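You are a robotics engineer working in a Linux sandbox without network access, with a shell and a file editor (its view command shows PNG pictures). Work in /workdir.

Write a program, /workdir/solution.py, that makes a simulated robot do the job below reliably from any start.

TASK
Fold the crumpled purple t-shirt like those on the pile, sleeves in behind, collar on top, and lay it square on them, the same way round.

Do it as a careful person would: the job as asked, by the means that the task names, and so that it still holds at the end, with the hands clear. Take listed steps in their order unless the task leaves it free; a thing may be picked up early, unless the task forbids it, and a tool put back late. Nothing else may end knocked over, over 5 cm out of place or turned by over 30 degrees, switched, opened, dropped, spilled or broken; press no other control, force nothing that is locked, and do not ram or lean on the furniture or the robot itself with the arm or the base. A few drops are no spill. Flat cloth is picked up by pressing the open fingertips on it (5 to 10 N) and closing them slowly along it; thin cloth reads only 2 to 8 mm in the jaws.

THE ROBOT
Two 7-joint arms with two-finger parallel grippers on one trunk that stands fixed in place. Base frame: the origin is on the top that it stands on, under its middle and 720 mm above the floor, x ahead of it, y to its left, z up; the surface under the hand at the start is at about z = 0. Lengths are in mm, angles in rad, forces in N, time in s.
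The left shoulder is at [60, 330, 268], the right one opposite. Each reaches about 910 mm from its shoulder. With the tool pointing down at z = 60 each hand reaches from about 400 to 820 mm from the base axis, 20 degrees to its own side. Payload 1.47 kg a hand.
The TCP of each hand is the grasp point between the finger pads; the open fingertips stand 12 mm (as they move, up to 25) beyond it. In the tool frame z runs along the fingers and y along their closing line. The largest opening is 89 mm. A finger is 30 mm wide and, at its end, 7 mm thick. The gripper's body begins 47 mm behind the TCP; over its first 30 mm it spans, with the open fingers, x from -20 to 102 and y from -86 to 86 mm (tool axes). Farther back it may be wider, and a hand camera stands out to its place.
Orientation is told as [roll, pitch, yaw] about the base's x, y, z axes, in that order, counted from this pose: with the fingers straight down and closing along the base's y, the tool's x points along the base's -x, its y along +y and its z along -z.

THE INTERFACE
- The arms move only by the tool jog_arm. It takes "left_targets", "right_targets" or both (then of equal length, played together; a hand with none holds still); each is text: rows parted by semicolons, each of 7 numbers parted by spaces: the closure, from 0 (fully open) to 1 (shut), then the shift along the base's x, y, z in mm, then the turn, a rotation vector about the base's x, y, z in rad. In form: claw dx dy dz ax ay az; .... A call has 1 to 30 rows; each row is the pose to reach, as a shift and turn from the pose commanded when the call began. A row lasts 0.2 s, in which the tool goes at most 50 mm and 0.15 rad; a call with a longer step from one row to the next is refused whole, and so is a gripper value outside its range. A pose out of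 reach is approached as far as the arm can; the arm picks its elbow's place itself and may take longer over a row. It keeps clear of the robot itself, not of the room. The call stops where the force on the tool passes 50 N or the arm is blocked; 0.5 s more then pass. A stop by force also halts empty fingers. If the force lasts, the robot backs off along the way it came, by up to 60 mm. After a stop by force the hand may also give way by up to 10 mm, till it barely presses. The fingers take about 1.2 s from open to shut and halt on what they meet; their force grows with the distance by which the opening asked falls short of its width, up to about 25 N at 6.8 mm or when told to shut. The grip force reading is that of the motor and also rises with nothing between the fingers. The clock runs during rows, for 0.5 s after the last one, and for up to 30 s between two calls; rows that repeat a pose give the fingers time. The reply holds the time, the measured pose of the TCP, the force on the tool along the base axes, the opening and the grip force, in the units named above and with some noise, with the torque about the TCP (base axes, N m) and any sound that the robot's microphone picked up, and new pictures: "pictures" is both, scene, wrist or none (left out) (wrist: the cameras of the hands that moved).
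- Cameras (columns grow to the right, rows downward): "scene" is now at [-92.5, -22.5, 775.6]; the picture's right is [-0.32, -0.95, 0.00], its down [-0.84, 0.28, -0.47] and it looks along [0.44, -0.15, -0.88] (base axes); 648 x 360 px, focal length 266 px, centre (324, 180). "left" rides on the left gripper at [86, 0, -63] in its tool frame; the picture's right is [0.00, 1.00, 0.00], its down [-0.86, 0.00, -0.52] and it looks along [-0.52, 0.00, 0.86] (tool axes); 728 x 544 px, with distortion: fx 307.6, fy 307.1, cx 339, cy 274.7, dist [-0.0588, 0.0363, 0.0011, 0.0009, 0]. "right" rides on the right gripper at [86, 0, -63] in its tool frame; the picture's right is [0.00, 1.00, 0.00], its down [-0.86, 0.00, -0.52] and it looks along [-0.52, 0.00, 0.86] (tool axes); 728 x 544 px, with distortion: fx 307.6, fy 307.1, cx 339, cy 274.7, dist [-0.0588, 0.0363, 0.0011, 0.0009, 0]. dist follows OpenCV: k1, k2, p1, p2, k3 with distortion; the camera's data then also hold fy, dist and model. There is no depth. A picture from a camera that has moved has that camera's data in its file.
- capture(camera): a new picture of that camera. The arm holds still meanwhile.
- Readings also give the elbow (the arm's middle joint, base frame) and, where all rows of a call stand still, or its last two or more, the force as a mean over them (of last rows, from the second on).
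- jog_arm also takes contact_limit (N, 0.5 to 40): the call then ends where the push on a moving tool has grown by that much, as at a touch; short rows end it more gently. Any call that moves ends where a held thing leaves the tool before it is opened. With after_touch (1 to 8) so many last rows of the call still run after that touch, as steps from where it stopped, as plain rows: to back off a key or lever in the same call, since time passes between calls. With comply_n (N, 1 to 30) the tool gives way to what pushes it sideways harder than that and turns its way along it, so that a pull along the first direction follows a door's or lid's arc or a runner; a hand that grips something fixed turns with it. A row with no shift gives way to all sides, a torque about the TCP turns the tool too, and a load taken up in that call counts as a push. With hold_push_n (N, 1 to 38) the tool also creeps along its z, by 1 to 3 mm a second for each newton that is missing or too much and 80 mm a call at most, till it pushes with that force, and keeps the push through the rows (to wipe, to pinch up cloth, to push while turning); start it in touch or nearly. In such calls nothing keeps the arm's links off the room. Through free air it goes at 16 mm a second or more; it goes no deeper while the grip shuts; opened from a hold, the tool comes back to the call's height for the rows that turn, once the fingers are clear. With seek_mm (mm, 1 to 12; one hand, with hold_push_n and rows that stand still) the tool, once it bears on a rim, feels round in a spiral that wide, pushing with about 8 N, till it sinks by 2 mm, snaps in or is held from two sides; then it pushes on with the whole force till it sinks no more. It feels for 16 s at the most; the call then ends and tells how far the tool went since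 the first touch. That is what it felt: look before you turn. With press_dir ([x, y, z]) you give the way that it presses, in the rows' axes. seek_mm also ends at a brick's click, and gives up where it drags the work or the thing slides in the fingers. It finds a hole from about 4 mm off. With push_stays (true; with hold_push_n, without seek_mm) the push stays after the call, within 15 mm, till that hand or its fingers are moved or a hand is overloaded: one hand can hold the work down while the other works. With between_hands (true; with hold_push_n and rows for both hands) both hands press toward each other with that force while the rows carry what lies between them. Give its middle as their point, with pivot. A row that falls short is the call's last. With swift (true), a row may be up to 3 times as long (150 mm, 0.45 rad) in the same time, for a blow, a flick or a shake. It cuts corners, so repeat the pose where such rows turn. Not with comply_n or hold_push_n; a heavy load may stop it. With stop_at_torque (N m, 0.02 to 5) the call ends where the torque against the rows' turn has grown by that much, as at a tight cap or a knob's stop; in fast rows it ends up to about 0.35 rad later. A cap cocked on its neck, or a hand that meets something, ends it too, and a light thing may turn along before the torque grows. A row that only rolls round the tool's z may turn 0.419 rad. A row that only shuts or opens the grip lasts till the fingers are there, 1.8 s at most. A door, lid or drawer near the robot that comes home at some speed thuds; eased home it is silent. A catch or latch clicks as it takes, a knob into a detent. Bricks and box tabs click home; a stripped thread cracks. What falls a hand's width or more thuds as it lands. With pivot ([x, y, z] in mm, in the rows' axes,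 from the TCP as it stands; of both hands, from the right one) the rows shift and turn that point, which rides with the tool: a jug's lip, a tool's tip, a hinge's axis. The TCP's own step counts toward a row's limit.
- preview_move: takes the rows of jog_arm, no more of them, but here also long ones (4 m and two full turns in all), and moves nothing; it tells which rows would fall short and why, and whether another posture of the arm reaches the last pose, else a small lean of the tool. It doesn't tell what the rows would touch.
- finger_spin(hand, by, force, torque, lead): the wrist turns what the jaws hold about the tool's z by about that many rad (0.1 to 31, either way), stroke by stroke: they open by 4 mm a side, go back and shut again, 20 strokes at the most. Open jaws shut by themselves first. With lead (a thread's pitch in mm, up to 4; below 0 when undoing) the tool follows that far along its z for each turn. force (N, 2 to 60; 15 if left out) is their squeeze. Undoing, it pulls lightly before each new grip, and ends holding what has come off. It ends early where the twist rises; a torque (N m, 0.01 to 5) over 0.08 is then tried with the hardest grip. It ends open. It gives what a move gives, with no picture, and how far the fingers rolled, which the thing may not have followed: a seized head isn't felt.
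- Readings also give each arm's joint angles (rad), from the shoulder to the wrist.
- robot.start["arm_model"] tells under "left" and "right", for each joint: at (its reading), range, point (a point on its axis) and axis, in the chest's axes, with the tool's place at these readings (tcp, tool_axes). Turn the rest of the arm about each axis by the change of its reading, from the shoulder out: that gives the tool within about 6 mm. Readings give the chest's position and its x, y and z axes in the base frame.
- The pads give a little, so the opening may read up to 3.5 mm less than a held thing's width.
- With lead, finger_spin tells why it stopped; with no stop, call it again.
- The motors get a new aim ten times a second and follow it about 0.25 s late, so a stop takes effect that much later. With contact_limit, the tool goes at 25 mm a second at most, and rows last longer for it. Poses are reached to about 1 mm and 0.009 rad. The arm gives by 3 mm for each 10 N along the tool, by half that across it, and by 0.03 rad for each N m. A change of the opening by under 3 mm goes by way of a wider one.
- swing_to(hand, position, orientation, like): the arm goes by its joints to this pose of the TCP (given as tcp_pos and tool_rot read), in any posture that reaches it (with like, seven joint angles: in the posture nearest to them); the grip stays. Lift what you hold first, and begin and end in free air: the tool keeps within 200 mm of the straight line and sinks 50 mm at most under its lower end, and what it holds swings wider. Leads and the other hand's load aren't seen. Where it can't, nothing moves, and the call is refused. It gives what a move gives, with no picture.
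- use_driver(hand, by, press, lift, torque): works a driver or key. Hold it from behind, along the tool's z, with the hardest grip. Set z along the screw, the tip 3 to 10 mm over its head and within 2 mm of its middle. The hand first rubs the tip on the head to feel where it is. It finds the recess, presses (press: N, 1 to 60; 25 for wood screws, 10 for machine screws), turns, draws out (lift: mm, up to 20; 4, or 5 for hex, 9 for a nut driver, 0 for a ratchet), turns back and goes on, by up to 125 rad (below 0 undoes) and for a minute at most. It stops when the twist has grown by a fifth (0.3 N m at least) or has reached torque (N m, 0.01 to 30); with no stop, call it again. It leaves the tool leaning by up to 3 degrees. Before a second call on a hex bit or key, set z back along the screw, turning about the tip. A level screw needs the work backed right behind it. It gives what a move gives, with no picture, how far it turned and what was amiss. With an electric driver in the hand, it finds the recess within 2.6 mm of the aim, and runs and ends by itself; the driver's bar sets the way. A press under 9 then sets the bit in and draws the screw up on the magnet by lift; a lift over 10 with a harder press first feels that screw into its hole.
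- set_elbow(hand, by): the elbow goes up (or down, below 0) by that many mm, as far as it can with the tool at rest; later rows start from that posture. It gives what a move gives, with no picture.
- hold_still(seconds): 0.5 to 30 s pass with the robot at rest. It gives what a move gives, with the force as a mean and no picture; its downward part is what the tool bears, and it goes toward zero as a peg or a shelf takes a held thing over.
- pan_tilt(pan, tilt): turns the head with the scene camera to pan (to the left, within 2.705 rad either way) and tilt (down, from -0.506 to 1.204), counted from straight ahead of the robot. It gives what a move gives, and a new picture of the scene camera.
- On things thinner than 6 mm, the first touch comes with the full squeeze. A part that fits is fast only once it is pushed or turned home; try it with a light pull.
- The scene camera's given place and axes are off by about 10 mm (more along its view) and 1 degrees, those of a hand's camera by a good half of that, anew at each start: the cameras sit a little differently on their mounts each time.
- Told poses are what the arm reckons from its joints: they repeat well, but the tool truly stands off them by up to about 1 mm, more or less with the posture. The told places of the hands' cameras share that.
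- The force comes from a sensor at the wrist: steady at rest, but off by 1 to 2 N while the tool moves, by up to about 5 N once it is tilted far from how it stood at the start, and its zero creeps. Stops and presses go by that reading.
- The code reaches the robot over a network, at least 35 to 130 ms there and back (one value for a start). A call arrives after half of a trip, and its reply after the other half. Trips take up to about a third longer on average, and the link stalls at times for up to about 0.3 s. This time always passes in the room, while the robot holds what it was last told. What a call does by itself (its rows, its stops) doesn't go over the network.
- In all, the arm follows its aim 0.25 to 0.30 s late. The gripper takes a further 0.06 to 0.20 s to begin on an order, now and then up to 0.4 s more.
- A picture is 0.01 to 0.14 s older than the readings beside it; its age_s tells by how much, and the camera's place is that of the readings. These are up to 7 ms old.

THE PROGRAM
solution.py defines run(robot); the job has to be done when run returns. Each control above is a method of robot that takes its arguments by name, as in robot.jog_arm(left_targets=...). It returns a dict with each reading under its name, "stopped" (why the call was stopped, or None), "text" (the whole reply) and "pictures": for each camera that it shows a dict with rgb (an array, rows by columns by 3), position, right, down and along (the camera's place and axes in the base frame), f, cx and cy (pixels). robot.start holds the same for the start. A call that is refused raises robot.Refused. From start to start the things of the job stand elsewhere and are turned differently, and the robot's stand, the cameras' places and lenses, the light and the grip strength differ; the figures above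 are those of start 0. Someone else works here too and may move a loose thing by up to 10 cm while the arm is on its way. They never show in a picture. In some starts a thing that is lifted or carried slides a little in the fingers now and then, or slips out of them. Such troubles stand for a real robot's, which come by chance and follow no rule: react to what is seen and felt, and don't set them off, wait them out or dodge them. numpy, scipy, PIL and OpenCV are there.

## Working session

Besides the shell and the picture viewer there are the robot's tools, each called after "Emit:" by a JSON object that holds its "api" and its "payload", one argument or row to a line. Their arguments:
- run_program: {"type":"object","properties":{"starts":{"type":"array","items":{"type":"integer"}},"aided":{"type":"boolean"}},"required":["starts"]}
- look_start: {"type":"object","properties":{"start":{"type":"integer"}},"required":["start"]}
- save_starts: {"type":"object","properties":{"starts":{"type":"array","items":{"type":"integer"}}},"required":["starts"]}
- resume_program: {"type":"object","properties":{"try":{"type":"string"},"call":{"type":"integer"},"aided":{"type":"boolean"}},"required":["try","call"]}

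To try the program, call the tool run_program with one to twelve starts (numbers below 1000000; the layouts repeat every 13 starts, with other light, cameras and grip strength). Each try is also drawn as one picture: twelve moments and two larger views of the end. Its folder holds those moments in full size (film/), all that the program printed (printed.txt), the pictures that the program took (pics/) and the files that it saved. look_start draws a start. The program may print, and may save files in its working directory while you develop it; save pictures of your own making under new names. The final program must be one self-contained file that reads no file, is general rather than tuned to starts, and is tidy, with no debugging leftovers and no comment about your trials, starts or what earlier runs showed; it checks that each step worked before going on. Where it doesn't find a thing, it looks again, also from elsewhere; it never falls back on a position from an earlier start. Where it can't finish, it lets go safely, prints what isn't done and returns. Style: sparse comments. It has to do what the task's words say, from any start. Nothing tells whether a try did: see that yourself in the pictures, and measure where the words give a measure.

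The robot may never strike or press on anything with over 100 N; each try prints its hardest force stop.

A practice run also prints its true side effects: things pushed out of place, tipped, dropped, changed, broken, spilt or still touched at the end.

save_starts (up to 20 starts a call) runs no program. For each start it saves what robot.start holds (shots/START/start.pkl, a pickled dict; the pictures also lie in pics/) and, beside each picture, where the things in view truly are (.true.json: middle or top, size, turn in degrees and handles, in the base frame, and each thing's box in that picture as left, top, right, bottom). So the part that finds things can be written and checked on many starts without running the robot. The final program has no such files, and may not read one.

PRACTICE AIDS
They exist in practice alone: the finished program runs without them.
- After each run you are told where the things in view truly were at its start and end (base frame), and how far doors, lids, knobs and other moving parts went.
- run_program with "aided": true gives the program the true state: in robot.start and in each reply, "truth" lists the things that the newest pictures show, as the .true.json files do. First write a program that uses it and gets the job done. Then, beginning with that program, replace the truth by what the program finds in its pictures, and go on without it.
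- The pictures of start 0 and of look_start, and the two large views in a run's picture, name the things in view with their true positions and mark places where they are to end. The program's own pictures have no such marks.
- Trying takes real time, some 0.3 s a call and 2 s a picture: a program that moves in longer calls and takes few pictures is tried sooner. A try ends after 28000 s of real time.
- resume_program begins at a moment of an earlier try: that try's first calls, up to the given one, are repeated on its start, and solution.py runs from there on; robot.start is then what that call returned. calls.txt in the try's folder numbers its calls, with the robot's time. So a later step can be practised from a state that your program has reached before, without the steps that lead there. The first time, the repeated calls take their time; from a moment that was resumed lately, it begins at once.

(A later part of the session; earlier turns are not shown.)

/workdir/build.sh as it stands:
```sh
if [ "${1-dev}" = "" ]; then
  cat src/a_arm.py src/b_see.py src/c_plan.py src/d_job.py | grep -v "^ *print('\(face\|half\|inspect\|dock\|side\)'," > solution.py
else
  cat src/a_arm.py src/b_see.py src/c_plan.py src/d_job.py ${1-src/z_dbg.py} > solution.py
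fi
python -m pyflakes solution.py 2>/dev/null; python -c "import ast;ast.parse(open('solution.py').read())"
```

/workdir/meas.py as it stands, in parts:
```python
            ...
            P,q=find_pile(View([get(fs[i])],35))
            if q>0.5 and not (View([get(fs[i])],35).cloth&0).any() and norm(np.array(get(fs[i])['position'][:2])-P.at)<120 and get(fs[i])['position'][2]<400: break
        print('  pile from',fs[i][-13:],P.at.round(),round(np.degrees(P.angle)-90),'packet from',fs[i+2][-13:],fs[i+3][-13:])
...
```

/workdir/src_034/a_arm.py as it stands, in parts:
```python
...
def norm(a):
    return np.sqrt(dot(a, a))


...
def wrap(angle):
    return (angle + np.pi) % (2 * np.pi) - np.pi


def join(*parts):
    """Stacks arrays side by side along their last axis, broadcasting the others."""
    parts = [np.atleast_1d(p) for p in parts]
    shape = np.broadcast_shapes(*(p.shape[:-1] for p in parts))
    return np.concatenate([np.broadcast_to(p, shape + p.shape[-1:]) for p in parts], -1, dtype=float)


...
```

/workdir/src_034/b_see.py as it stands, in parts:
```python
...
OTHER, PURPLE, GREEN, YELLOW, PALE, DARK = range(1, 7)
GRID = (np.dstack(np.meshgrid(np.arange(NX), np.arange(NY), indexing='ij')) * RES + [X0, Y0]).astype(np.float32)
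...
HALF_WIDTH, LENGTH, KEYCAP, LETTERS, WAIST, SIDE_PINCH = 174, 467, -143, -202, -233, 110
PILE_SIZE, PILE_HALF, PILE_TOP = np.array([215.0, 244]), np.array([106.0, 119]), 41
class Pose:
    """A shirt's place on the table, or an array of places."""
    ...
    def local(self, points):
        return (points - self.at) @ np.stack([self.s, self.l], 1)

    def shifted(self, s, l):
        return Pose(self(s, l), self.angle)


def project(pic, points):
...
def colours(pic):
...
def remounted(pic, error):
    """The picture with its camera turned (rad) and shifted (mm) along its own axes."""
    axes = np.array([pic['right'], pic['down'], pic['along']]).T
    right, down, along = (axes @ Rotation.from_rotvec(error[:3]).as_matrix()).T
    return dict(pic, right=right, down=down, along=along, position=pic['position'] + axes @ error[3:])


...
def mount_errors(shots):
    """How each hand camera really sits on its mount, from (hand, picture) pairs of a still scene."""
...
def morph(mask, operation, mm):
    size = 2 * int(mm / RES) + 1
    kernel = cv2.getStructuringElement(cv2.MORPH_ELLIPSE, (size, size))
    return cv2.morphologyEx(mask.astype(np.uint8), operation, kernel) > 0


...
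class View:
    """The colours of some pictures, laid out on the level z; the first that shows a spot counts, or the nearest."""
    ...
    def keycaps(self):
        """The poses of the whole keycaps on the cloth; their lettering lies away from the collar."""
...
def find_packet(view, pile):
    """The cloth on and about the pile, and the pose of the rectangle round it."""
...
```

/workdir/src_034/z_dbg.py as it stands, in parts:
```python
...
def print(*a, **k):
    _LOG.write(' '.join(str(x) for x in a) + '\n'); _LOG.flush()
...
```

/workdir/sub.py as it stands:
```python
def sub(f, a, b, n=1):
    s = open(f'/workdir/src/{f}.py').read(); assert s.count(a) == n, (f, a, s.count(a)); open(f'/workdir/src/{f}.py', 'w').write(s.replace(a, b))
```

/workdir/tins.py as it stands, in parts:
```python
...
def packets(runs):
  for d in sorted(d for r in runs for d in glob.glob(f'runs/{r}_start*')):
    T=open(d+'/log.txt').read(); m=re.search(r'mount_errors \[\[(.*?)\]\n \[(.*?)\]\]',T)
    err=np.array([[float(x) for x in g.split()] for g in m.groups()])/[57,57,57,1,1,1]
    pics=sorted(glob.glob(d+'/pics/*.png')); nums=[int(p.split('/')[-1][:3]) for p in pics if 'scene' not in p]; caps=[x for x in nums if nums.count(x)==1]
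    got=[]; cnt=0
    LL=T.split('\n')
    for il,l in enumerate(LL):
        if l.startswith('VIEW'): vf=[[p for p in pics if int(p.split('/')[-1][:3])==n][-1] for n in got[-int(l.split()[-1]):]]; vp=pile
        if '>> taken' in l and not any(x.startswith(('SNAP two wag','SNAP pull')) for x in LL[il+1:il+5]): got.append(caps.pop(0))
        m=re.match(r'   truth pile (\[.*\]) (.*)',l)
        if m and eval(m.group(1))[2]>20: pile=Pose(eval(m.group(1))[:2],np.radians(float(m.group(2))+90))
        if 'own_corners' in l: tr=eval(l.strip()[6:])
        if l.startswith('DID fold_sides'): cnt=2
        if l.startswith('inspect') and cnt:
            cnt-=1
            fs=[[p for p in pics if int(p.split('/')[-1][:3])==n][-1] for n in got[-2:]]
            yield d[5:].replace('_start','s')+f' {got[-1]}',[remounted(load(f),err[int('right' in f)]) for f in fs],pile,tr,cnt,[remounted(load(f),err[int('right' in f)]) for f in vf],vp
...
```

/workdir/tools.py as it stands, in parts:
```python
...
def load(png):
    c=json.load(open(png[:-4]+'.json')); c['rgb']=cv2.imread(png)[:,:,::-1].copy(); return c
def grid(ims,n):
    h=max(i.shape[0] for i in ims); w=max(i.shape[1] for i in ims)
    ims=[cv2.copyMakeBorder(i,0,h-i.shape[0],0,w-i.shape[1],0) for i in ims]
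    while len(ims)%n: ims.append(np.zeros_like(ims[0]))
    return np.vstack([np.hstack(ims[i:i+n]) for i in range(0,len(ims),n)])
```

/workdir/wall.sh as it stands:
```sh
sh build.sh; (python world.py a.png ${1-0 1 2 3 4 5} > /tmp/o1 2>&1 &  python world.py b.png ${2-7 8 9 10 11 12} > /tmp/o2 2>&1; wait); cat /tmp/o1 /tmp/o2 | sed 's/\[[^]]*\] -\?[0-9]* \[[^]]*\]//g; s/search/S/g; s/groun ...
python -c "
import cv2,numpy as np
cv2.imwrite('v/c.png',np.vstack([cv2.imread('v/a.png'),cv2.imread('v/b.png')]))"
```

View /workdir/v/a.png

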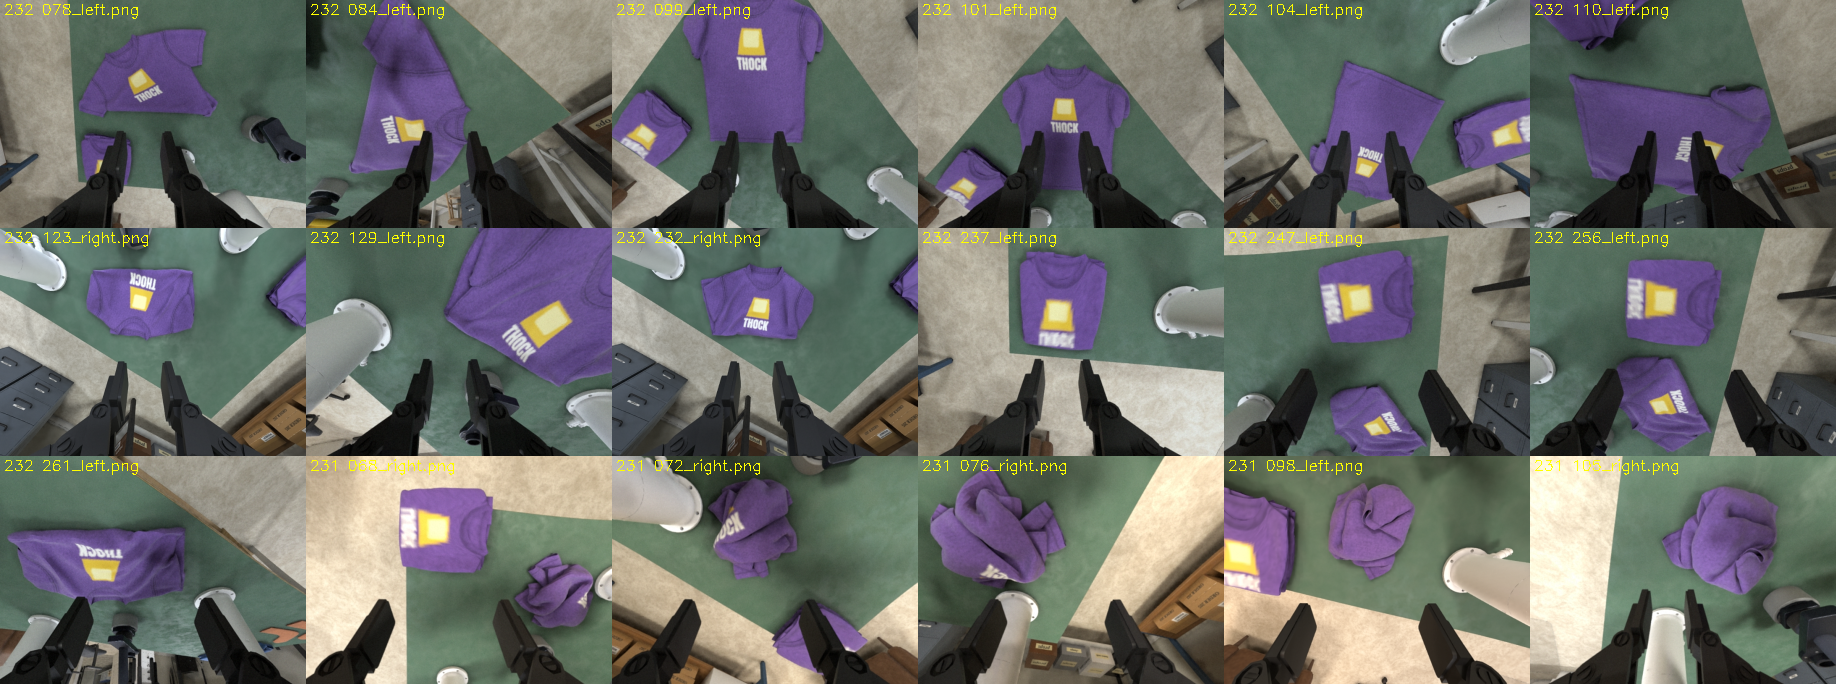

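```bash
cd /workdir && cat > /tmp/e.py <<'EOF'
from sub import sub
sub('b_see', '''def untidiness(view, pile):
    """How far the cloth is from lying square on the pile, keycap in the middle; up to 1 is neat."""
''', '''def letter_height(view, key):
    """The least height of the word under a keycap; a crease or a flap across it makes that less."""
    spots = key.local(GRID[morph(view.white, cv2.MORPH_OPEN, 2)])
    s, l = spots[(np.abs(spots - [0, LETTERS - KEYCAP]) < [70, 35]).all(1)].T
    bounds = np.linspace(s.min(initial=-40), s.max(initial=40), 6)
    letters = [l[(s >= a) & (s <= b)] for a, b in zip(bounds, bounds[1:])]
    return min(np.ptp(letter) if len(letter) else 0 for letter in letters)


def untidiness(view, pile):
    """How far the cloth is from lying square on the pile, its print whole and in the middle; up to 1 is neat."""
''')
sub('b_see', """    keys = [max(norm(pile.local(key.at) - [0, -20]) / 28, abs(wrap(key.angle - pile.angle)) / 0.23)
            for key in view.keycaps()]
""", """    keys = [max(norm(pile.local(key.at) - [0, -20]) / 28, abs(wrap(key.angle - pile.angle)) / 0.23,
                (38 - letter_height(view, key)) / 10) for key in view.keycaps()]
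""")
EOF
python /tmp/e.py; cat > /tmp/w2.py <<'EOF'
import sys,os; sys.path.insert(0,'/workdir')
from tins import *
P=pickle.load(open('/tmp/pk.pkl','rb')); R=[]
for name,pics in packets2 if 0 else P:
    v=View(pics,55,mosaic=True); R+=[(round(float(letter_height(v,k))),name) for k in v.keycaps()]
print(sorted(R)[:12],len(R),max(R))
EOF
python /tmp/w2.py; for d in runs/03[123]_start*; do echo $d $(grep "own_corners" $d/log.txt | tail -4 | sed "s/.*'top_z': \([0-9.]*\).*/\1/" | tr '\n' ' '); done | sed 's/runs.//' | paste - - -; sed -n 52,66p runs/034_start231/calls.txt | tr '\n' ';'
```

```text
[(20, '031s192 294'), (20, '034_start229a'), (23, '034_start229'), (34, '031s181 158'), (34, '033s218 370'), (34, '034_start226'), (35, '031s169 186'), (35, '033s209 641'), (36, '031s169 201'), (36, '031s175 146'), (36, '031s175 163'), (36, '031s177 200')] 86 (40, '033s213 331')
031_start169 89.0 89.0 79.0 79.0	031_start171 81.0 81.0 78.0 78.0	031_start172 88.0 88.0 81.0 81.0
031_start174 74.0 74.0 74.0 74.0	031_start175 81.0 81.0 72.0 72.0	031_start176 78.0 78.0 71.0 71.0
031_start177 49.0 49.0 49.0 49.0	031_start178 87.0 87.0 78.0 78.0	031_start179 87.0 87.0 74.0 74.0
031_start181 94.0 94.0 81.0 81.0	031_start185 87.0 87.0 79.0 79.0	031_start192 66.0 66.0 48.0 56.0
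032_start180 83.0 83.0 83.0 83.0	032_start182	032_start183 81.0 81.0 79.0 79.0
032_start186 81.0 81.0 74.0 74.0	032_start187 86.0 86.0 77.0 77.0	032_start188 92.0 92.0 90.0 90.0
032_start190 87.0 87.0 86.0 86.0	032_start191 79.0 79.0 76.0 76.0	032_start194 75.0 75.0 70.0 70.0
032_start198 85.0 85.0 78.0 78.0	032_start203 80.0 80.0 72.0 72.0	032_start205 65.0 63.0 63.0 63.0
033_start208 83.0 83.0 76.0 76.0	033_start209 78.0 78.0 73.0 73.0	033_start210 87.0 87.0 76.0 76.0
033_start211	033_start212 81.0 81.0 77.0 77.0	033_start213 83.0 83.0 79.0 79.0
033_start215 78.0 78.0 75.0 75.0	033_start216 84.0 84.0 79.0 79.0	033_start217 92.0 92.0 80.0 80.0
033_start218 82.0 82.0 70.0 70.0	033_start219 81.0 81.0 77.0 77.0	033_start220 79.0 79.0 74.0 74.0
52 95.6 s swing_to;53 95.6 s capture;54 98.8 s swing_to;55 101.9 s swing_to;56 102.0 s capture;57 105.4 s swing_to;58 108.2 s swing_to;59 108.3 s capture;60 110.6 s jog_arm;61 118.0 s jog_arm;62 124.6 s jog_arm;63 125.6 s jog_arm;64 126.4 s jog_arm;65 128.0 s swing_to;66 129.7 s swing_to;
```

```bash
cd /workdir && python meas.py v/b.png 034 | grep -v 'pile from' | awk '{print $1,$NF}' | tr '\n' ';'; echo; sh wall.sh "3" "7" | sed 's/| why[^|]*//g; s/| S [^|]*//g; s/| side[^|]*//g' | cut -c1-260; sh build.sh ""; awk 'length>120' solution.py; diff final_034.py solution.py; cp -r src src_035; cp solution.py final_035.py
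```

```text
221 0.43;222 0.73;223 0.41;224 0.91;225 0.66;226 0.56;228 0.57;229 1.49;230 0.52;231 0.90;232 0.77;233 0.64;
3 0 [430.  73.] real 10 sim 280 dock ((2.1298378), [(0, (-45.0)), (1, (-75.0))]) | make_room | trail | spread | flatten | fold_half | fold_sides 
7 0 [283. 564.] real 13 sim 318 S 0.07 g 0.01  | trail | spread | flatten | flatten | dock ((2.5839286), [(1, (420.0)), (0, (120.0))]) | fold_half | dock ((2.6115592), [(1, (435.0)), (0, (120.0))]) | fold_sides 
649a650,658
> def letter_height(view, key):
>     """The least height of the word under a keycap; a crease or a flap across it makes that less."""
>     spots = key.local(GRID[morph(view.white, cv2.MORPH_OPEN, 2)])
>     s, l = spots[(np.abs(spots - [0, LETTERS - KEYCAP]) < [70, 35]).all(1)].T
>     bounds = np.linspace(s.min(initial=-40), s.max(initial=40), 6)
>     letters = [l[(s >= a) & (s <= b)] for a, b in zip(bounds, bounds[1:])]
>     return min(np.ptp(letter) if len(letter) else 0 for letter in letters)
> 
> 
651c660
<     """How far the cloth is from lying square on the pile, keycap in the middle; up to 1 is neat."""
---
>     """How far the cloth is from lying square on the pile, its print whole and in the middle; up to 1 is neat."""
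660,661c669,670
<     keys = [max(norm(pile.local(key.at) - [0, -20]) / 28, abs(wrap(key.angle - pile.angle)) / 0.23)
<             for key in view.keycaps()]
---
>     keys = [max(norm(pile.local(key.at) - [0, -20]) / 28, abs(wrap(key.angle - pile.angle)) / 0.23,
>                 (38 - letter_height(view, key)) / 10) for key in view.keycaps()]
```

Emit:
{"api": "run_program", "payload": {
  "starts": [235,236,237,238,239,240,241,242,243,244,245,246]
}}

```text
start 235: the program ran to its end; ended at 233 s after 112 calls; force stops 0; side effects: none; picture: runs/035_start235/film.png
truly, at the start (base frame, mm): purple t-shirt middle [394.0, -85.0, 24.0], its own corners (two of the hem, then the upper outer ends) [[364.0, -22.0, 1.0], [374.0, -46.0, 2.0], [359.0, -129.0, 1.0], [477.0, 18.0, 1.0]], the middle of its top edge [454.0, -115.0, 2.0], 20% lying open; folded purple t-shirt middle [449.0, 256.0, 31.0], turned -179.0 degrees; folded purple t-shirt middle [452.0, 259.0, 10.0], turned 179.0 degrees
truly, at the end (base frame, mm): purple t-shirt middle [448.0, 266.0, 53.0], its own corners (two of the hem, then the upper outer ends) [[459.0, 175.0, 43.0], [398.0, 162.0, 43.0], [481.0, 233.0, 60.0], [435.0, 252.0, 43.0]], the middle of its top edge [446.0, 139.0, 45.0], 30% lying open; folded purple t-shirt middle [449.0, 256.0, 31.0], turned -179.0 degrees; folded purple t-shirt middle [452.0, 259.0, 10.0], turned 179.0 degrees

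start 236: the program ran to its end; ended at 357 s after 155 calls; force stops 0; side effects: none; picture: runs/035_start236/film.png
truly, at the start (base frame, mm): purple t-shirt middle [458.0, 153.0, 24.0], its own corners (two of the hem, then the upper outer ends) [[424.0, 213.0, 1.0], [436.0, 191.0, 2.0], [426.0, 107.0, 1.0], [534.0, 262.0, 1.0]], the middle of its top edge [520.0, 127.0, 2.0], 21% lying open; folded purple t-shirt middle [278.0, 427.0, 31.0], turned -134.0 degrees; folded purple t-shirt middle [279.0, 432.0, 10.0], turned -136.0 degrees
truly, at the end (base frame, mm): purple t-shirt middle [268.0, 438.0, 53.0], its own corners (two of the hem, then the upper outer ends) [[395.0, 422.0, 43.0], [331.0, 368.0, 43.0], [300.0, 445.0, 42.0], [265.0, 446.0, 52.0]], the middle of its top edge [357.0, 349.0, 46.0], 29% lying open; folded purple t-shirt middle [280.0, 429.0, 31.0], turned -133.0 degrees; folded purple t-shirt middle [286.0, 427.0, 10.0], turned -135.0 degrees

start 237: the program ran to its end; ended at 1097 s after 471 calls; force stops 0; side effects: none; picture: runs/035_start237/film.png
truly, at the start (base frame, mm): purple t-shirt middle [162.0, -144.0, 24.0], its own corners (two of the hem, then the upper outer ends) [[209.0, -94.0, 1.0], [191.0, -112.0, 2.0], [108.0, -128.0, 1.0], [287.0, -185.0, 1.0]], the middle of its top edge [155.0, -211.0, 2.0], 21% lying open; folded purple t-shirt middle [427.0, 75.0, 31.0], turned 136.0 degrees; folded purple t-shirt middle [432.0, 75.0, 10.0], turned 134.0 degrees
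truly, at the end (base frame, mm): purple t-shirt middle [444.0, 82.0, 54.0], its own corners (two of the hem, then the upper outer ends) [[421.0, 8.0, 43.0], [361.0, 56.0, 48.0], [444.0, 47.0, 43.0], [432.0, 84.0, 57.0]], the middle of its top edge [347.0, 5.0, 46.0], 28% lying open

start 238: the program ran to its end; ended at 337 s after 151 calls; force stops 0; side effects: none; picture: runs/035_start238/film.png
truly, at the start (base frame, mm): purple t-shirt middle [455.0, -39.0, 24.0], its own corners (two of the hem, then the upper outer ends) [[462.0, 30.0, 1.0], [459.0, 4.0, 2.0], [402.0, -58.0, 1.0], [580.0, 5.0, 1.0]], the middle of its top edge [490.0, -96.0, 2.0], 20% lying open; folded purple t-shirt middle [549.0, 256.0, 31.0], turned -179.0 degrees; folded purple t-shirt middle [552.0, 259.0, 10.0], turned 179.0 degrees
truly, at the end (base frame, mm): purple t-shirt middle [555.0, 261.0, 54.0], its own corners (two of the hem, then the upper outer ends) [[592.0, 147.0, 43.0], [556.0, 162.0, 43.0], [543.0, 234.0, 43.0], [523.0, 253.0, 58.0]], the middle of its top edge [537.0, 139.0, 51.0], 26% lying open; folded purple t-shirt middle [549.0, 256.0, 31.0], turned -179.0 degrees; folded purple t-shirt middle [552.0, 259.0, 10.0], turned 179.0 degrees

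start 239: the program ran to its end; ended at 443 s after 191 calls; force stops 0; side effects: none; picture: runs/035_start239/film.png
truly, at the start (base frame, mm): purple t-shirt middle [198.0, -144.0, 24.0], its own corners (two of the hem, then the upper outer ends) [[266.0, -131.0, 1.0], [240.0, -135.0, 2.0], [164.0, -99.0, 1.0], [276.0, -250.0, 1.0]], the middle of its top edge [153.0, -194.0, 2.0], 21% lying open; folded purple t-shirt middle [505.0, -249.0, 31.0], turned 91.0 degrees; folded purple t-shirt middle [508.0, -253.0, 10.0], turned 89.0 degrees
truly, at the end (base frame, mm): purple t-shirt middle [508.0, -246.0, 55.0], its own corners (two of the hem, then the upper outer ends) [[391.0, -278.0, 43.0], [414.0, -233.0, 43.0], [503.0, -260.0, 42.0], [504.0, -228.0, 57.0]], the middle of its top edge [389.0, -232.0, 46.0], 28% lying open; folded purple t-shirt middle [505.0, -249.0, 31.0], turned 91.0 degrees; folded purple t-shirt middle [508.0, -253.0, 10.0], turned 89.0 degrees

start 240: the program ran to its end; ended at 432 s after 182 calls; force stops 0; side effects: none; picture: runs/035_start240/film.png
truly, at the start (base frame, mm): purple t-shirt middle [323.0, -51.0, 24.0], its own corners (two of the hem, then the upper outer ends) [[315.0, 18.0, 1.0], [317.0, -8.0, 2.0], [276.0, -82.0, 1.0], [435.0, 20.0, 1.0]], the middle of its top edge [371.0, -99.0, 2.0], 21% lying open; folded purple t-shirt middle [349.0, 256.0, 31.0], turned -179.0 degrees; folded purple t-shirt middle [352.0, 258.0, 10.0], turned 179.0 degrees
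truly, at the end (base frame, mm): purple t-shirt middle [346.0, 256.0, 53.0], its own corners (two of the hem, then the upper outer ends) [[366.0, 161.0, 44.0], [297.0, 148.0, 51.0], [377.0, 249.0, 55.0], [323.0, 218.0, 42.0]], the middle of its top edge [344.0, 136.0, 45.0], 28% lying open; folded purple t-shirt middle [352.0, 258.0, 10.0], turned 179.0 degrees

start 241: the program ran to its end; ended at 340 s after 153 calls; force stops 0; side effects: none; picture: runs/035_start241/film.png
truly, at the start (base frame, mm): purple t-shirt middle [484.0, 322.0, 24.0], its own corners (two of the hem, then the upper outer ends) [[421.0, 351.0, 1.0], [444.0, 339.0, 2.0], [485.0, 265.0, 1.0], [483.0, 454.0, 1.0]], the middle of its top edge [550.0, 337.0, 2.0], 21% lying open; folded purple t-shirt middle [278.0, 569.0, 31.0], turned -134.0 degrees; folded purple t-shirt middle [279.0, 573.0, 10.0], turned -136.0 degrees
truly, at the end (base frame, mm): purple t-shirt middle [277.0, 570.0, 54.0], its own corners (two of the hem, then the upper outer ends) [[397.0, 515.0, 41.0], [350.0, 507.0, 43.0], [292.0, 575.0, 42.0], [273.0, 528.0, 56.0]], the middle of its top edge [354.0, 477.0, 46.0], 27% lying open; folded purple t-shirt middle [278.0, 567.0, 31.0], turned -135.0 degrees; folded purple t-shirt middle [279.0, 561.0, 10.0], turned -137.0 degrees

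start 242: the program ran to its end; ended at 315 s after 140 calls; force stops 0; side effects: none; picture: runs/035_start242/film.png
truly, at the start (base frame, mm): purple t-shirt middle [308.0, -290.0, 24.0], its own corners (two of the hem, then the upper outer ends) [[345.0, -232.0, 1.0], [330.0, -253.0, 2.0], [252.0, -284.0, 1.0], [439.0, -306.0, 1.0]], the middle of its top edge [314.0, -357.0, 2.0], 20% lying open; folded purple t-shirt middle [569.0, -66.0, 31.0], turned 136.0 degrees; folded purple t-shirt middle [573.0, -67.0, 10.0], turned 134.0 degrees
truly, at the end (base frame, mm): purple t-shirt middle [581.0, -47.0, 56.0], its own corners (two of the hem, then the upper outer ends) [[487.0, -46.0, 43.0], [461.0, -86.0, 43.0], [608.0, -46.0, 71.0], [559.0, -87.0, 43.0]], the middle of its top edge [508.0, -125.0, 53.0], 26% lying open

start 243: the program ran to its end; ended at 417 s after 191 calls; force stops 0; side effects: none; picture: runs/035_start243/film.png
truly, at the start (base frame, mm): purple t-shirt middle [494.0, 196.0, 24.0], its own corners (two of the hem, then the upper outer ends) [[428.0, 216.0, 1.0], [452.0, 207.0, 2.0], [504.0, 140.0, 1.0], [474.0, 327.0, 1.0]], the middle of its top edge [557.0, 220.0, 2.0], 21% lying open; folded purple t-shirt middle [349.0, 498.0, 31.0], turned -134.0 degrees; folded purple t-shirt middle [349.0, 503.0, 10.0], turned -136.0 degrees
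truly, at the end (base frame, mm): purple t-shirt middle [345.0, 505.0, 53.0], its own corners (two of the hem, then the upper outer ends) [[435.0, 446.0, 43.0], [386.0, 395.0, 43.0], [339.0, 518.0, 43.0], [354.0, 449.0, 56.0]], the middle of its top edge [420.0, 407.0, 51.0], 29% lying open; folded purple t-shirt middle [351.0, 496.0, 31.0], turned -136.0 degrees; folded purple t-shirt middle [351.0, 490.0, 10.0], turned -137.0 degrees
a pinch caught too little cloth

start 244: the program ran to its end; ended at 512 s after 231 calls; force stops 0; side effects: none; picture: runs/035_start244/film.png
truly, at the start (base frame, mm): purple t-shirt middle [144.0, -153.0, 24.0], its own corners (two of the hem, then the upper outer ends) [[201.0, -115.0, 1.0], [180.0, -128.0, 2.0], [95.0, -126.0, 1.0], [258.0, -221.0, 1.0]], the middle of its top edge [123.0, -218.0, 2.0], 21% lying open; folded purple t-shirt middle [427.0, 5.0, 31.0], turned 136.0 degrees; folded purple t-shirt middle [432.0, 4.0, 10.0], turned 134.0 degrees
truly, at the end (base frame, mm): purple t-shirt middle [448.0, 18.0, 53.0], its own corners (two of the hem, then the upper outer ends) [[457.0, -61.0, 47.0], [416.0, -44.0, 43.0], [438.0, -37.0, 42.0], [432.0, 14.0, 57.0]], the middle of its top edge [350.0, -62.0, 43.0], 29% lying open
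a move fell short

start 245: the program ran to its end; ended at 359 s after 160 calls; force stops 0; side effects: none; picture: runs/035_start245/film.png
truly, at the start (base frame, mm): purple t-shirt middle [425.0, 311.0, 24.0], its own corners (two of the hem, then the upper outer ends) [[370.0, 353.0, 1.0], [390.0, 337.0, 2.0], [414.0, 256.0, 1.0], [452.0, 441.0, 1.0]], the middle of its top edge [492.0, 312.0, 2.0], 21% lying open; folded purple t-shirt middle [278.0, 569.0, 31.0], turned -134.0 degrees; folded purple t-shirt middle [279.0, 573.0, 10.0], turned -136.0 degrees
truly, at the end (base frame, mm): purple t-shirt middle [264.0, 585.0, 51.0], its own corners (two of the hem, then the upper outer ends) [[377.0, 521.0, 43.0], [318.0, 513.0, 43.0], [277.0, 595.0, 42.0], [259.0, 548.0, 58.0]], the middle of its top edge [348.0, 490.0, 46.0], 29% lying open; folded purple t-shirt middle [278.0, 569.0, 31.0], turned -135.0 degrees; folded purple t-shirt middle [279.0, 563.0, 10.0], turned -137.0 degrees

start 246: the program ran to its end; ended at 810 s after 334 calls; force stops 0; side effects: none; picture: runs/035_start246/film.png
truly, at the start (base frame, mm): purple t-shirt middle [249.0, -276.0, 24.0], its own corners (two of the hem, then the upper outer ends) [[307.0, -238.0, 1.0], [285.0, -251.0, 2.0], [200.0, -247.0, 1.0], [362.0, -344.0, 1.0]], the middle of its top edge [227.0, -339.0, 2.0], 21% lying open; folded purple t-shirt middle [555.0, -299.0, 31.0], turned 91.0 degrees; folded purple t-shirt middle [558.0, -303.0, 10.0], turned 89.0 degrees
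truly, at the end (base frame, mm): purple t-shirt middle [572.0, -297.0, 53.0], its own corners (two of the hem, then the upper outer ends) [[439.0, -353.0, 39.0], [479.0, -274.0, 43.0], [555.0, -324.0, 42.0], [595.0, -360.0, 81.0]], the middle of its top edge [452.0, -300.0, 54.0], 29% lying open; folded purple t-shirt middle [567.0, -296.0, 31.0], turned 94.0 degrees; folded purple t-shirt middle [567.0, -295.0, 10.0], turned 91.0 degrees
```

```bash
cd /workdir && echo '{"235":[449,256,-179],"236":[280,429,-133],"237":null,"238":[549,256,-179],"239":[505,-249,91],"240":[349,256,-179],"241":[278,567,-135],"242":[569,-66,136],"243":[351,496,-136],"244":null,"245":[278,569,-135],"246":[567,-296,94]}' > ends_035.json; python meas.py v/a.png 035; cat runs/035_start*/printed.txt; python - <<'EOF'
import cv2,glob,numpy as np
from tools import grid
ims=[]
for d in sorted(glob.glob('runs/035_start*')):
    im=cv2.imread(d+'/film.png')[620:980,:640]
    cv2.putText(im,d[-3:],(3,16),0,.6,(0,255,255),2); ims.append(im)
cv2.imwrite('v/b.png',grid(ims,3))
EOF
```

```text
235 size [221. 253.] edges l,fold,r,collar [5. 4. 1. 5.] stick [12.  2.  2.  2.] turn -0 key [ -1. -20.] 0 u 0.49
236 size [227. 253.] edges l,fold,r,collar [6. 7. 7. 2.] stick [8. 2. 4. 1.] turn -2 key [  8. -24.] 3 u 0.51
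  pile from /458_left.png [515. 105.] -223 packet from /474_left.png /476_left.png
237 size [224. 248.] edges l,fold,r,collar [ 1. -4.  8.  8.] stick [7. 1. 1. 3.] turn -0 key [  5. -17.] 1 u 0.41
238 size [210. 254.] edges l,fold,r,collar [  5.   1. -10.   9.] stick [13.  1.  3.  2.] turn -1 key [  8. -18.] 2 u 0.58
239 size [215. 254.] edges l,fold,r,collar [-1.  1.  1.  8.] stick [ 2.  2.  3. -0.] turn -2 key [ 12. -19.] 2 u 0.43
240 size [225. 260.] edges l,fold,r,collar [ 3.  1.  7. 15.] stick [10.  3.  2.  0.] turn -1 key [ -2. -11.] -3 u 0.71
241 size [209. 256.] edges l,fold,r,collar [-2.  6. -4.  6.] stick [7. 0. 4. 1.] turn -1 key [  9. -18.] 2 u 0.50
242 size [205. 250.] edges l,fold,r,collar [-13.  12.   3.  -6.] stick [3. 1. 4. 4.] turn 2 key [-19. -29.] -10 u 0.76
243 size [217. 253.] edges l,fold,r,collar [ 4.  9. -2. -0.] stick [7. 1. 4. 1.] turn -2 key [ -4. -23.] -4 u 0.42
  pile from 193_right.png [510.  -9.] -221 packet from /210_left.png 215_right.png
244 size [233. 262.] edges l,fold,r,collar [ 7. 12. 11.  6.] stick [10.  3.  3.  1.] turn -4 key [ 12. -24.] 6 u 0.76
245 size [223. 263.] edges l,fold,r,collar [ 5. 22.  4. -2.] stick [4. 2. 3. 2.] turn -3 key [ -1. -34.] -2 u 1.03
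246 size [233. 254.] edges l,fold,r,collar [9. 3. 9. 7.] stick [10.  4.  2.  2.] turn -2 key [  7. -24.] 3 u 0.75
a pinch caught too little cloth
a move fell short
```

View /workdir/v/a.png

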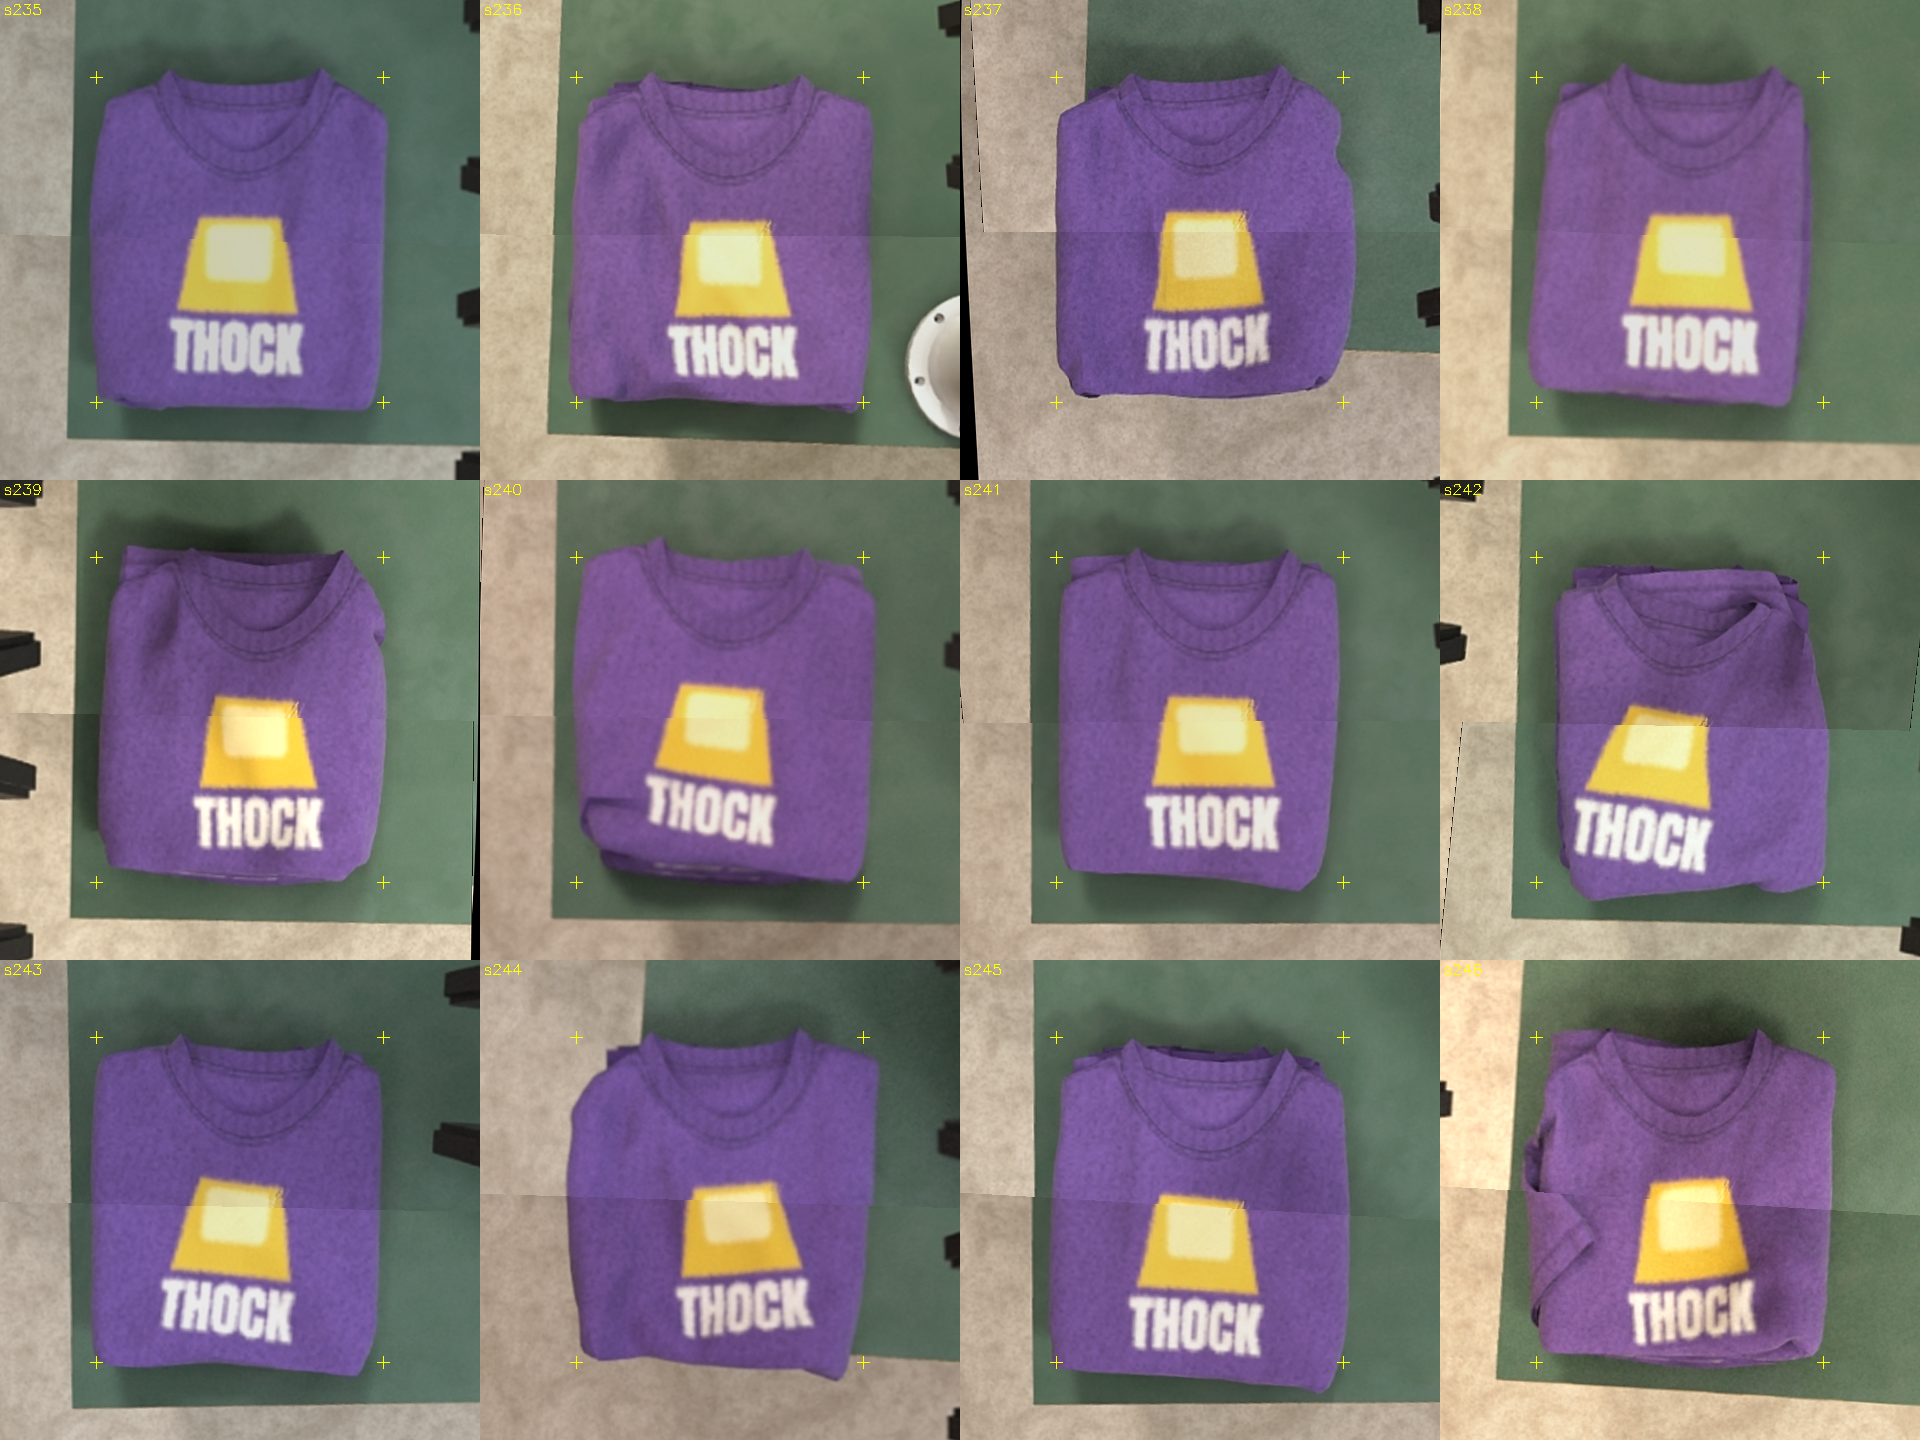

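View /workdir/v/b.png

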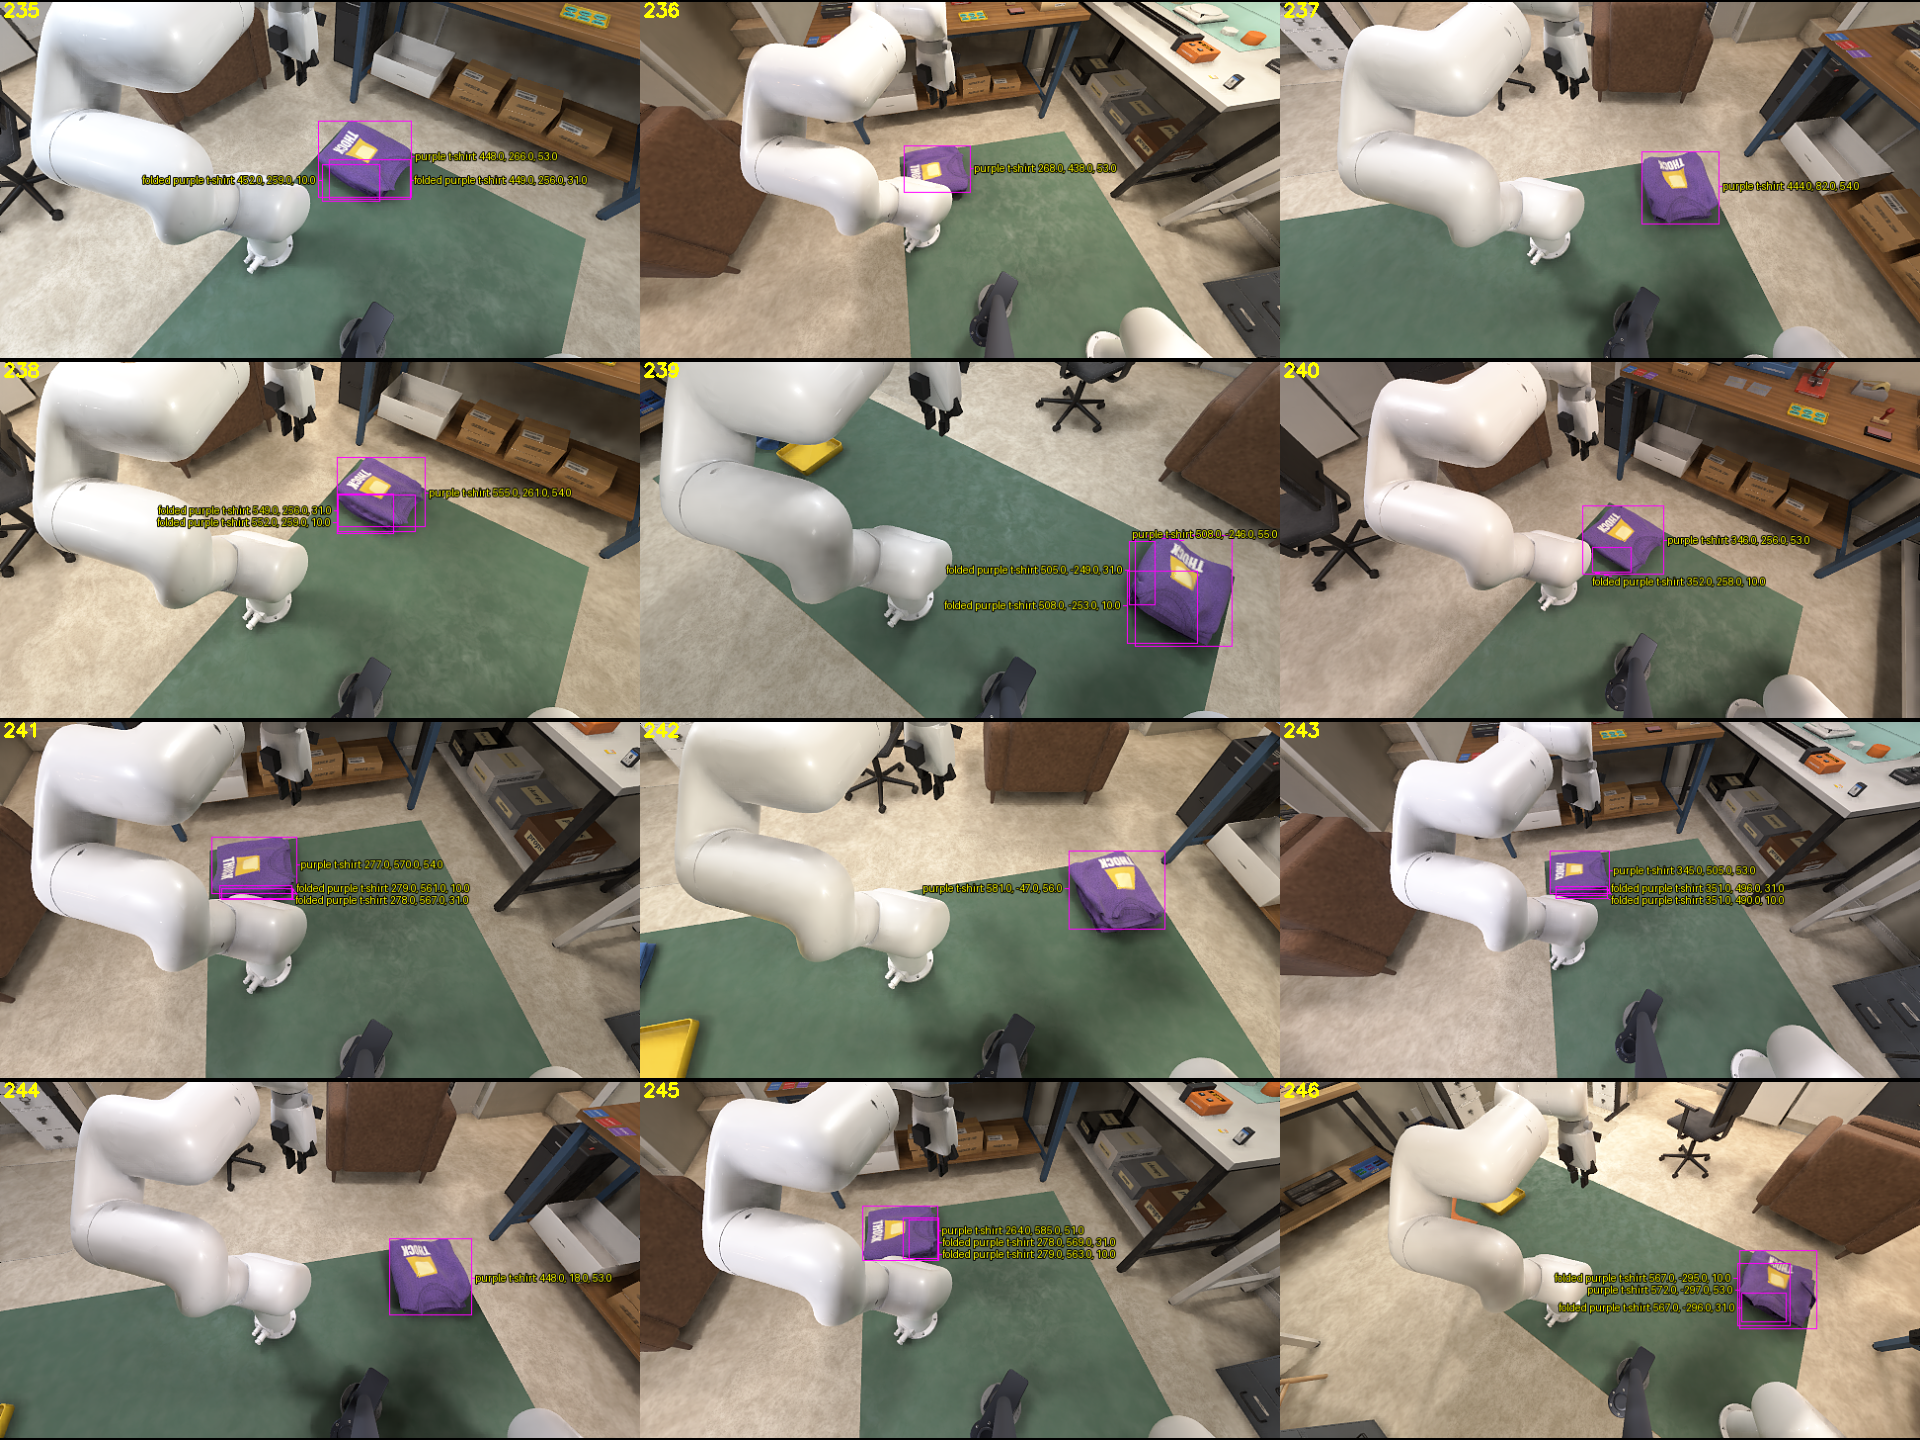

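```bash
cd /workdir && cat > /tmp/r0.py <<'EOF'
import sys,os; sys.path.insert(0,'/workdir')
from tins import *
P=pickle.load(open('/tmp/pk.pkl','rb'))
for d in sorted(glob.glob('runs/035_start*')):
    fs=[f for f in sorted(glob.glob(d+'/pics/*.png')) if 'scene' not in f]
    err=mount_errors([(int('right' in f),load(f)) for f in fs[:8]]); get=lambda f:remounted(load(f),err[int('right' in f)])
    P.append((d[5:],[get(f) for f in fs[-2:]]))
Q=[]
for name,pics in P:
    v=View(pics,55,mosaic=True); ks=v.keycaps()
    if not ks: continue
    key=min(ks,key=lambda k:norm(k.at-np.mean([p['position'][:2] for p in pics],0)))
    part,pose=find_packet(v,key.shifted(0,20)); Q.append((name.replace('_start','s'),pics,pose.at,pose.angle))
pickle.dump(Q,open('/tmp/pq.pkl','wb'))
EOF
python /tmp/r0.py; cat > /tmp/r1.py <<'EOF'
import sys,os; sys.path.insert(0,'/workdir')
from tins import *
Q=pickle.load(open('/tmp/pq.pkl','rb')); R=[]
def ridges(pic,pile,sig):
    s,l=np.meshgrid(np.arange(-140.,140),np.arange(140.,-140,-1))
    uv=project(pic,join(pile(s,l),PILE_TOP+20).astype(np.float32))
    rgb=cv2.remap(pic['rgb'],uv,None,cv2.INTER_LINEAR)
    plain=cv2.remap(colours(pic),uv,None,cv2.INTER_NEAREST); plain=(plain==PURPLE)|(plain==DARK)
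    g=cv2.GaussianBlur(np.log(rgb.sum(2,dtype=np.float32)+20),(0,0),sig)
    hat=cv2.morphologyEx(g,cv2.MORPH_BLACKHAT,cv2.getStructuringElement(cv2.MORPH_ELLIPSE,(15,15)))
    zone=(cv2.distanceTransform(plain.astype(np.uint8),cv2.DIST_L2,5)>10)&(np.abs(s)<95)&(l>-98)&(l<np.where(np.abs(s)>70,60,35))
    return rgb,hat*zone,zone
for name,pics,at,ang in Q:
    pile=Pose(at,ang); rs=[ridges(p,pile,1.5) for p in pics]
    sc=[np.sort(h.ravel())[-150] for _,h,z in rs]; R.append((np.mean(sc),name,sc,rs))
R.sort(key=lambda r:-r[0]); ims=[]
print([(r[1],round(float(r[0]),3)) for r in R[:30]], np.median([r[0] for r in R]),len(R))
for m,name,sc,rs in R[:20]:
    rgb,h,z=rs[int(np.argmax(sc))]; im=np.clip(rgb[:,:,::-1]*(150/np.median(rgb[90:190,40:240].max(2))),0,255).astype(np.uint8)
    cv2.putText(im,f'{name} {sc[0]:.3f} {sc[1]:.3f}',(2,12),0,.42,(0,255,255),1)
    ims+=[im,np.dstack([np.clip(h*1500,0,255).astype(np.uint8)]*2+[np.clip(h*1500+z*50,0,255).astype(np.uint8)])]
cv2.imwrite('v/a.png',grid(ims,8))
EOF
python /tmp/r1.py
```

```text
[('033s209 298', 0.258), ('032s198 230', 0.241), ('032s190 142', 0.233), ('032s190 169', 0.232), ('031s192 294', 0.23), ('032s198 281', 0.194), ('034s221', 0.185), ('035s246', 0.181), ('034s229a', 0.167), ('032s183 217', 0.143), ('031s185 190', 0.135), ('032s203 145', 0.127), ('031s192 173', 0.119), ('034s229', 0.114), ('032s183 231', 0.111), ('032s188 147', 0.105), ('035s240', 0.104), ('032s188 163', 0.099), ('033s208 232', 0.099), ('031s185 242', 0.092), ('033s213 445', 0.083), ('034s222', 0.08), ('033s208 248', 0.08), ('033s220 189', 0.079), ('031s178 204', 0.078), ('033s220 160', 0.077), ('035s242', 0.074), ('033s213 839', 0.072), ('033s216 140', 0.07), ('033s213 854', 0.069)] 0.053999543 98
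```

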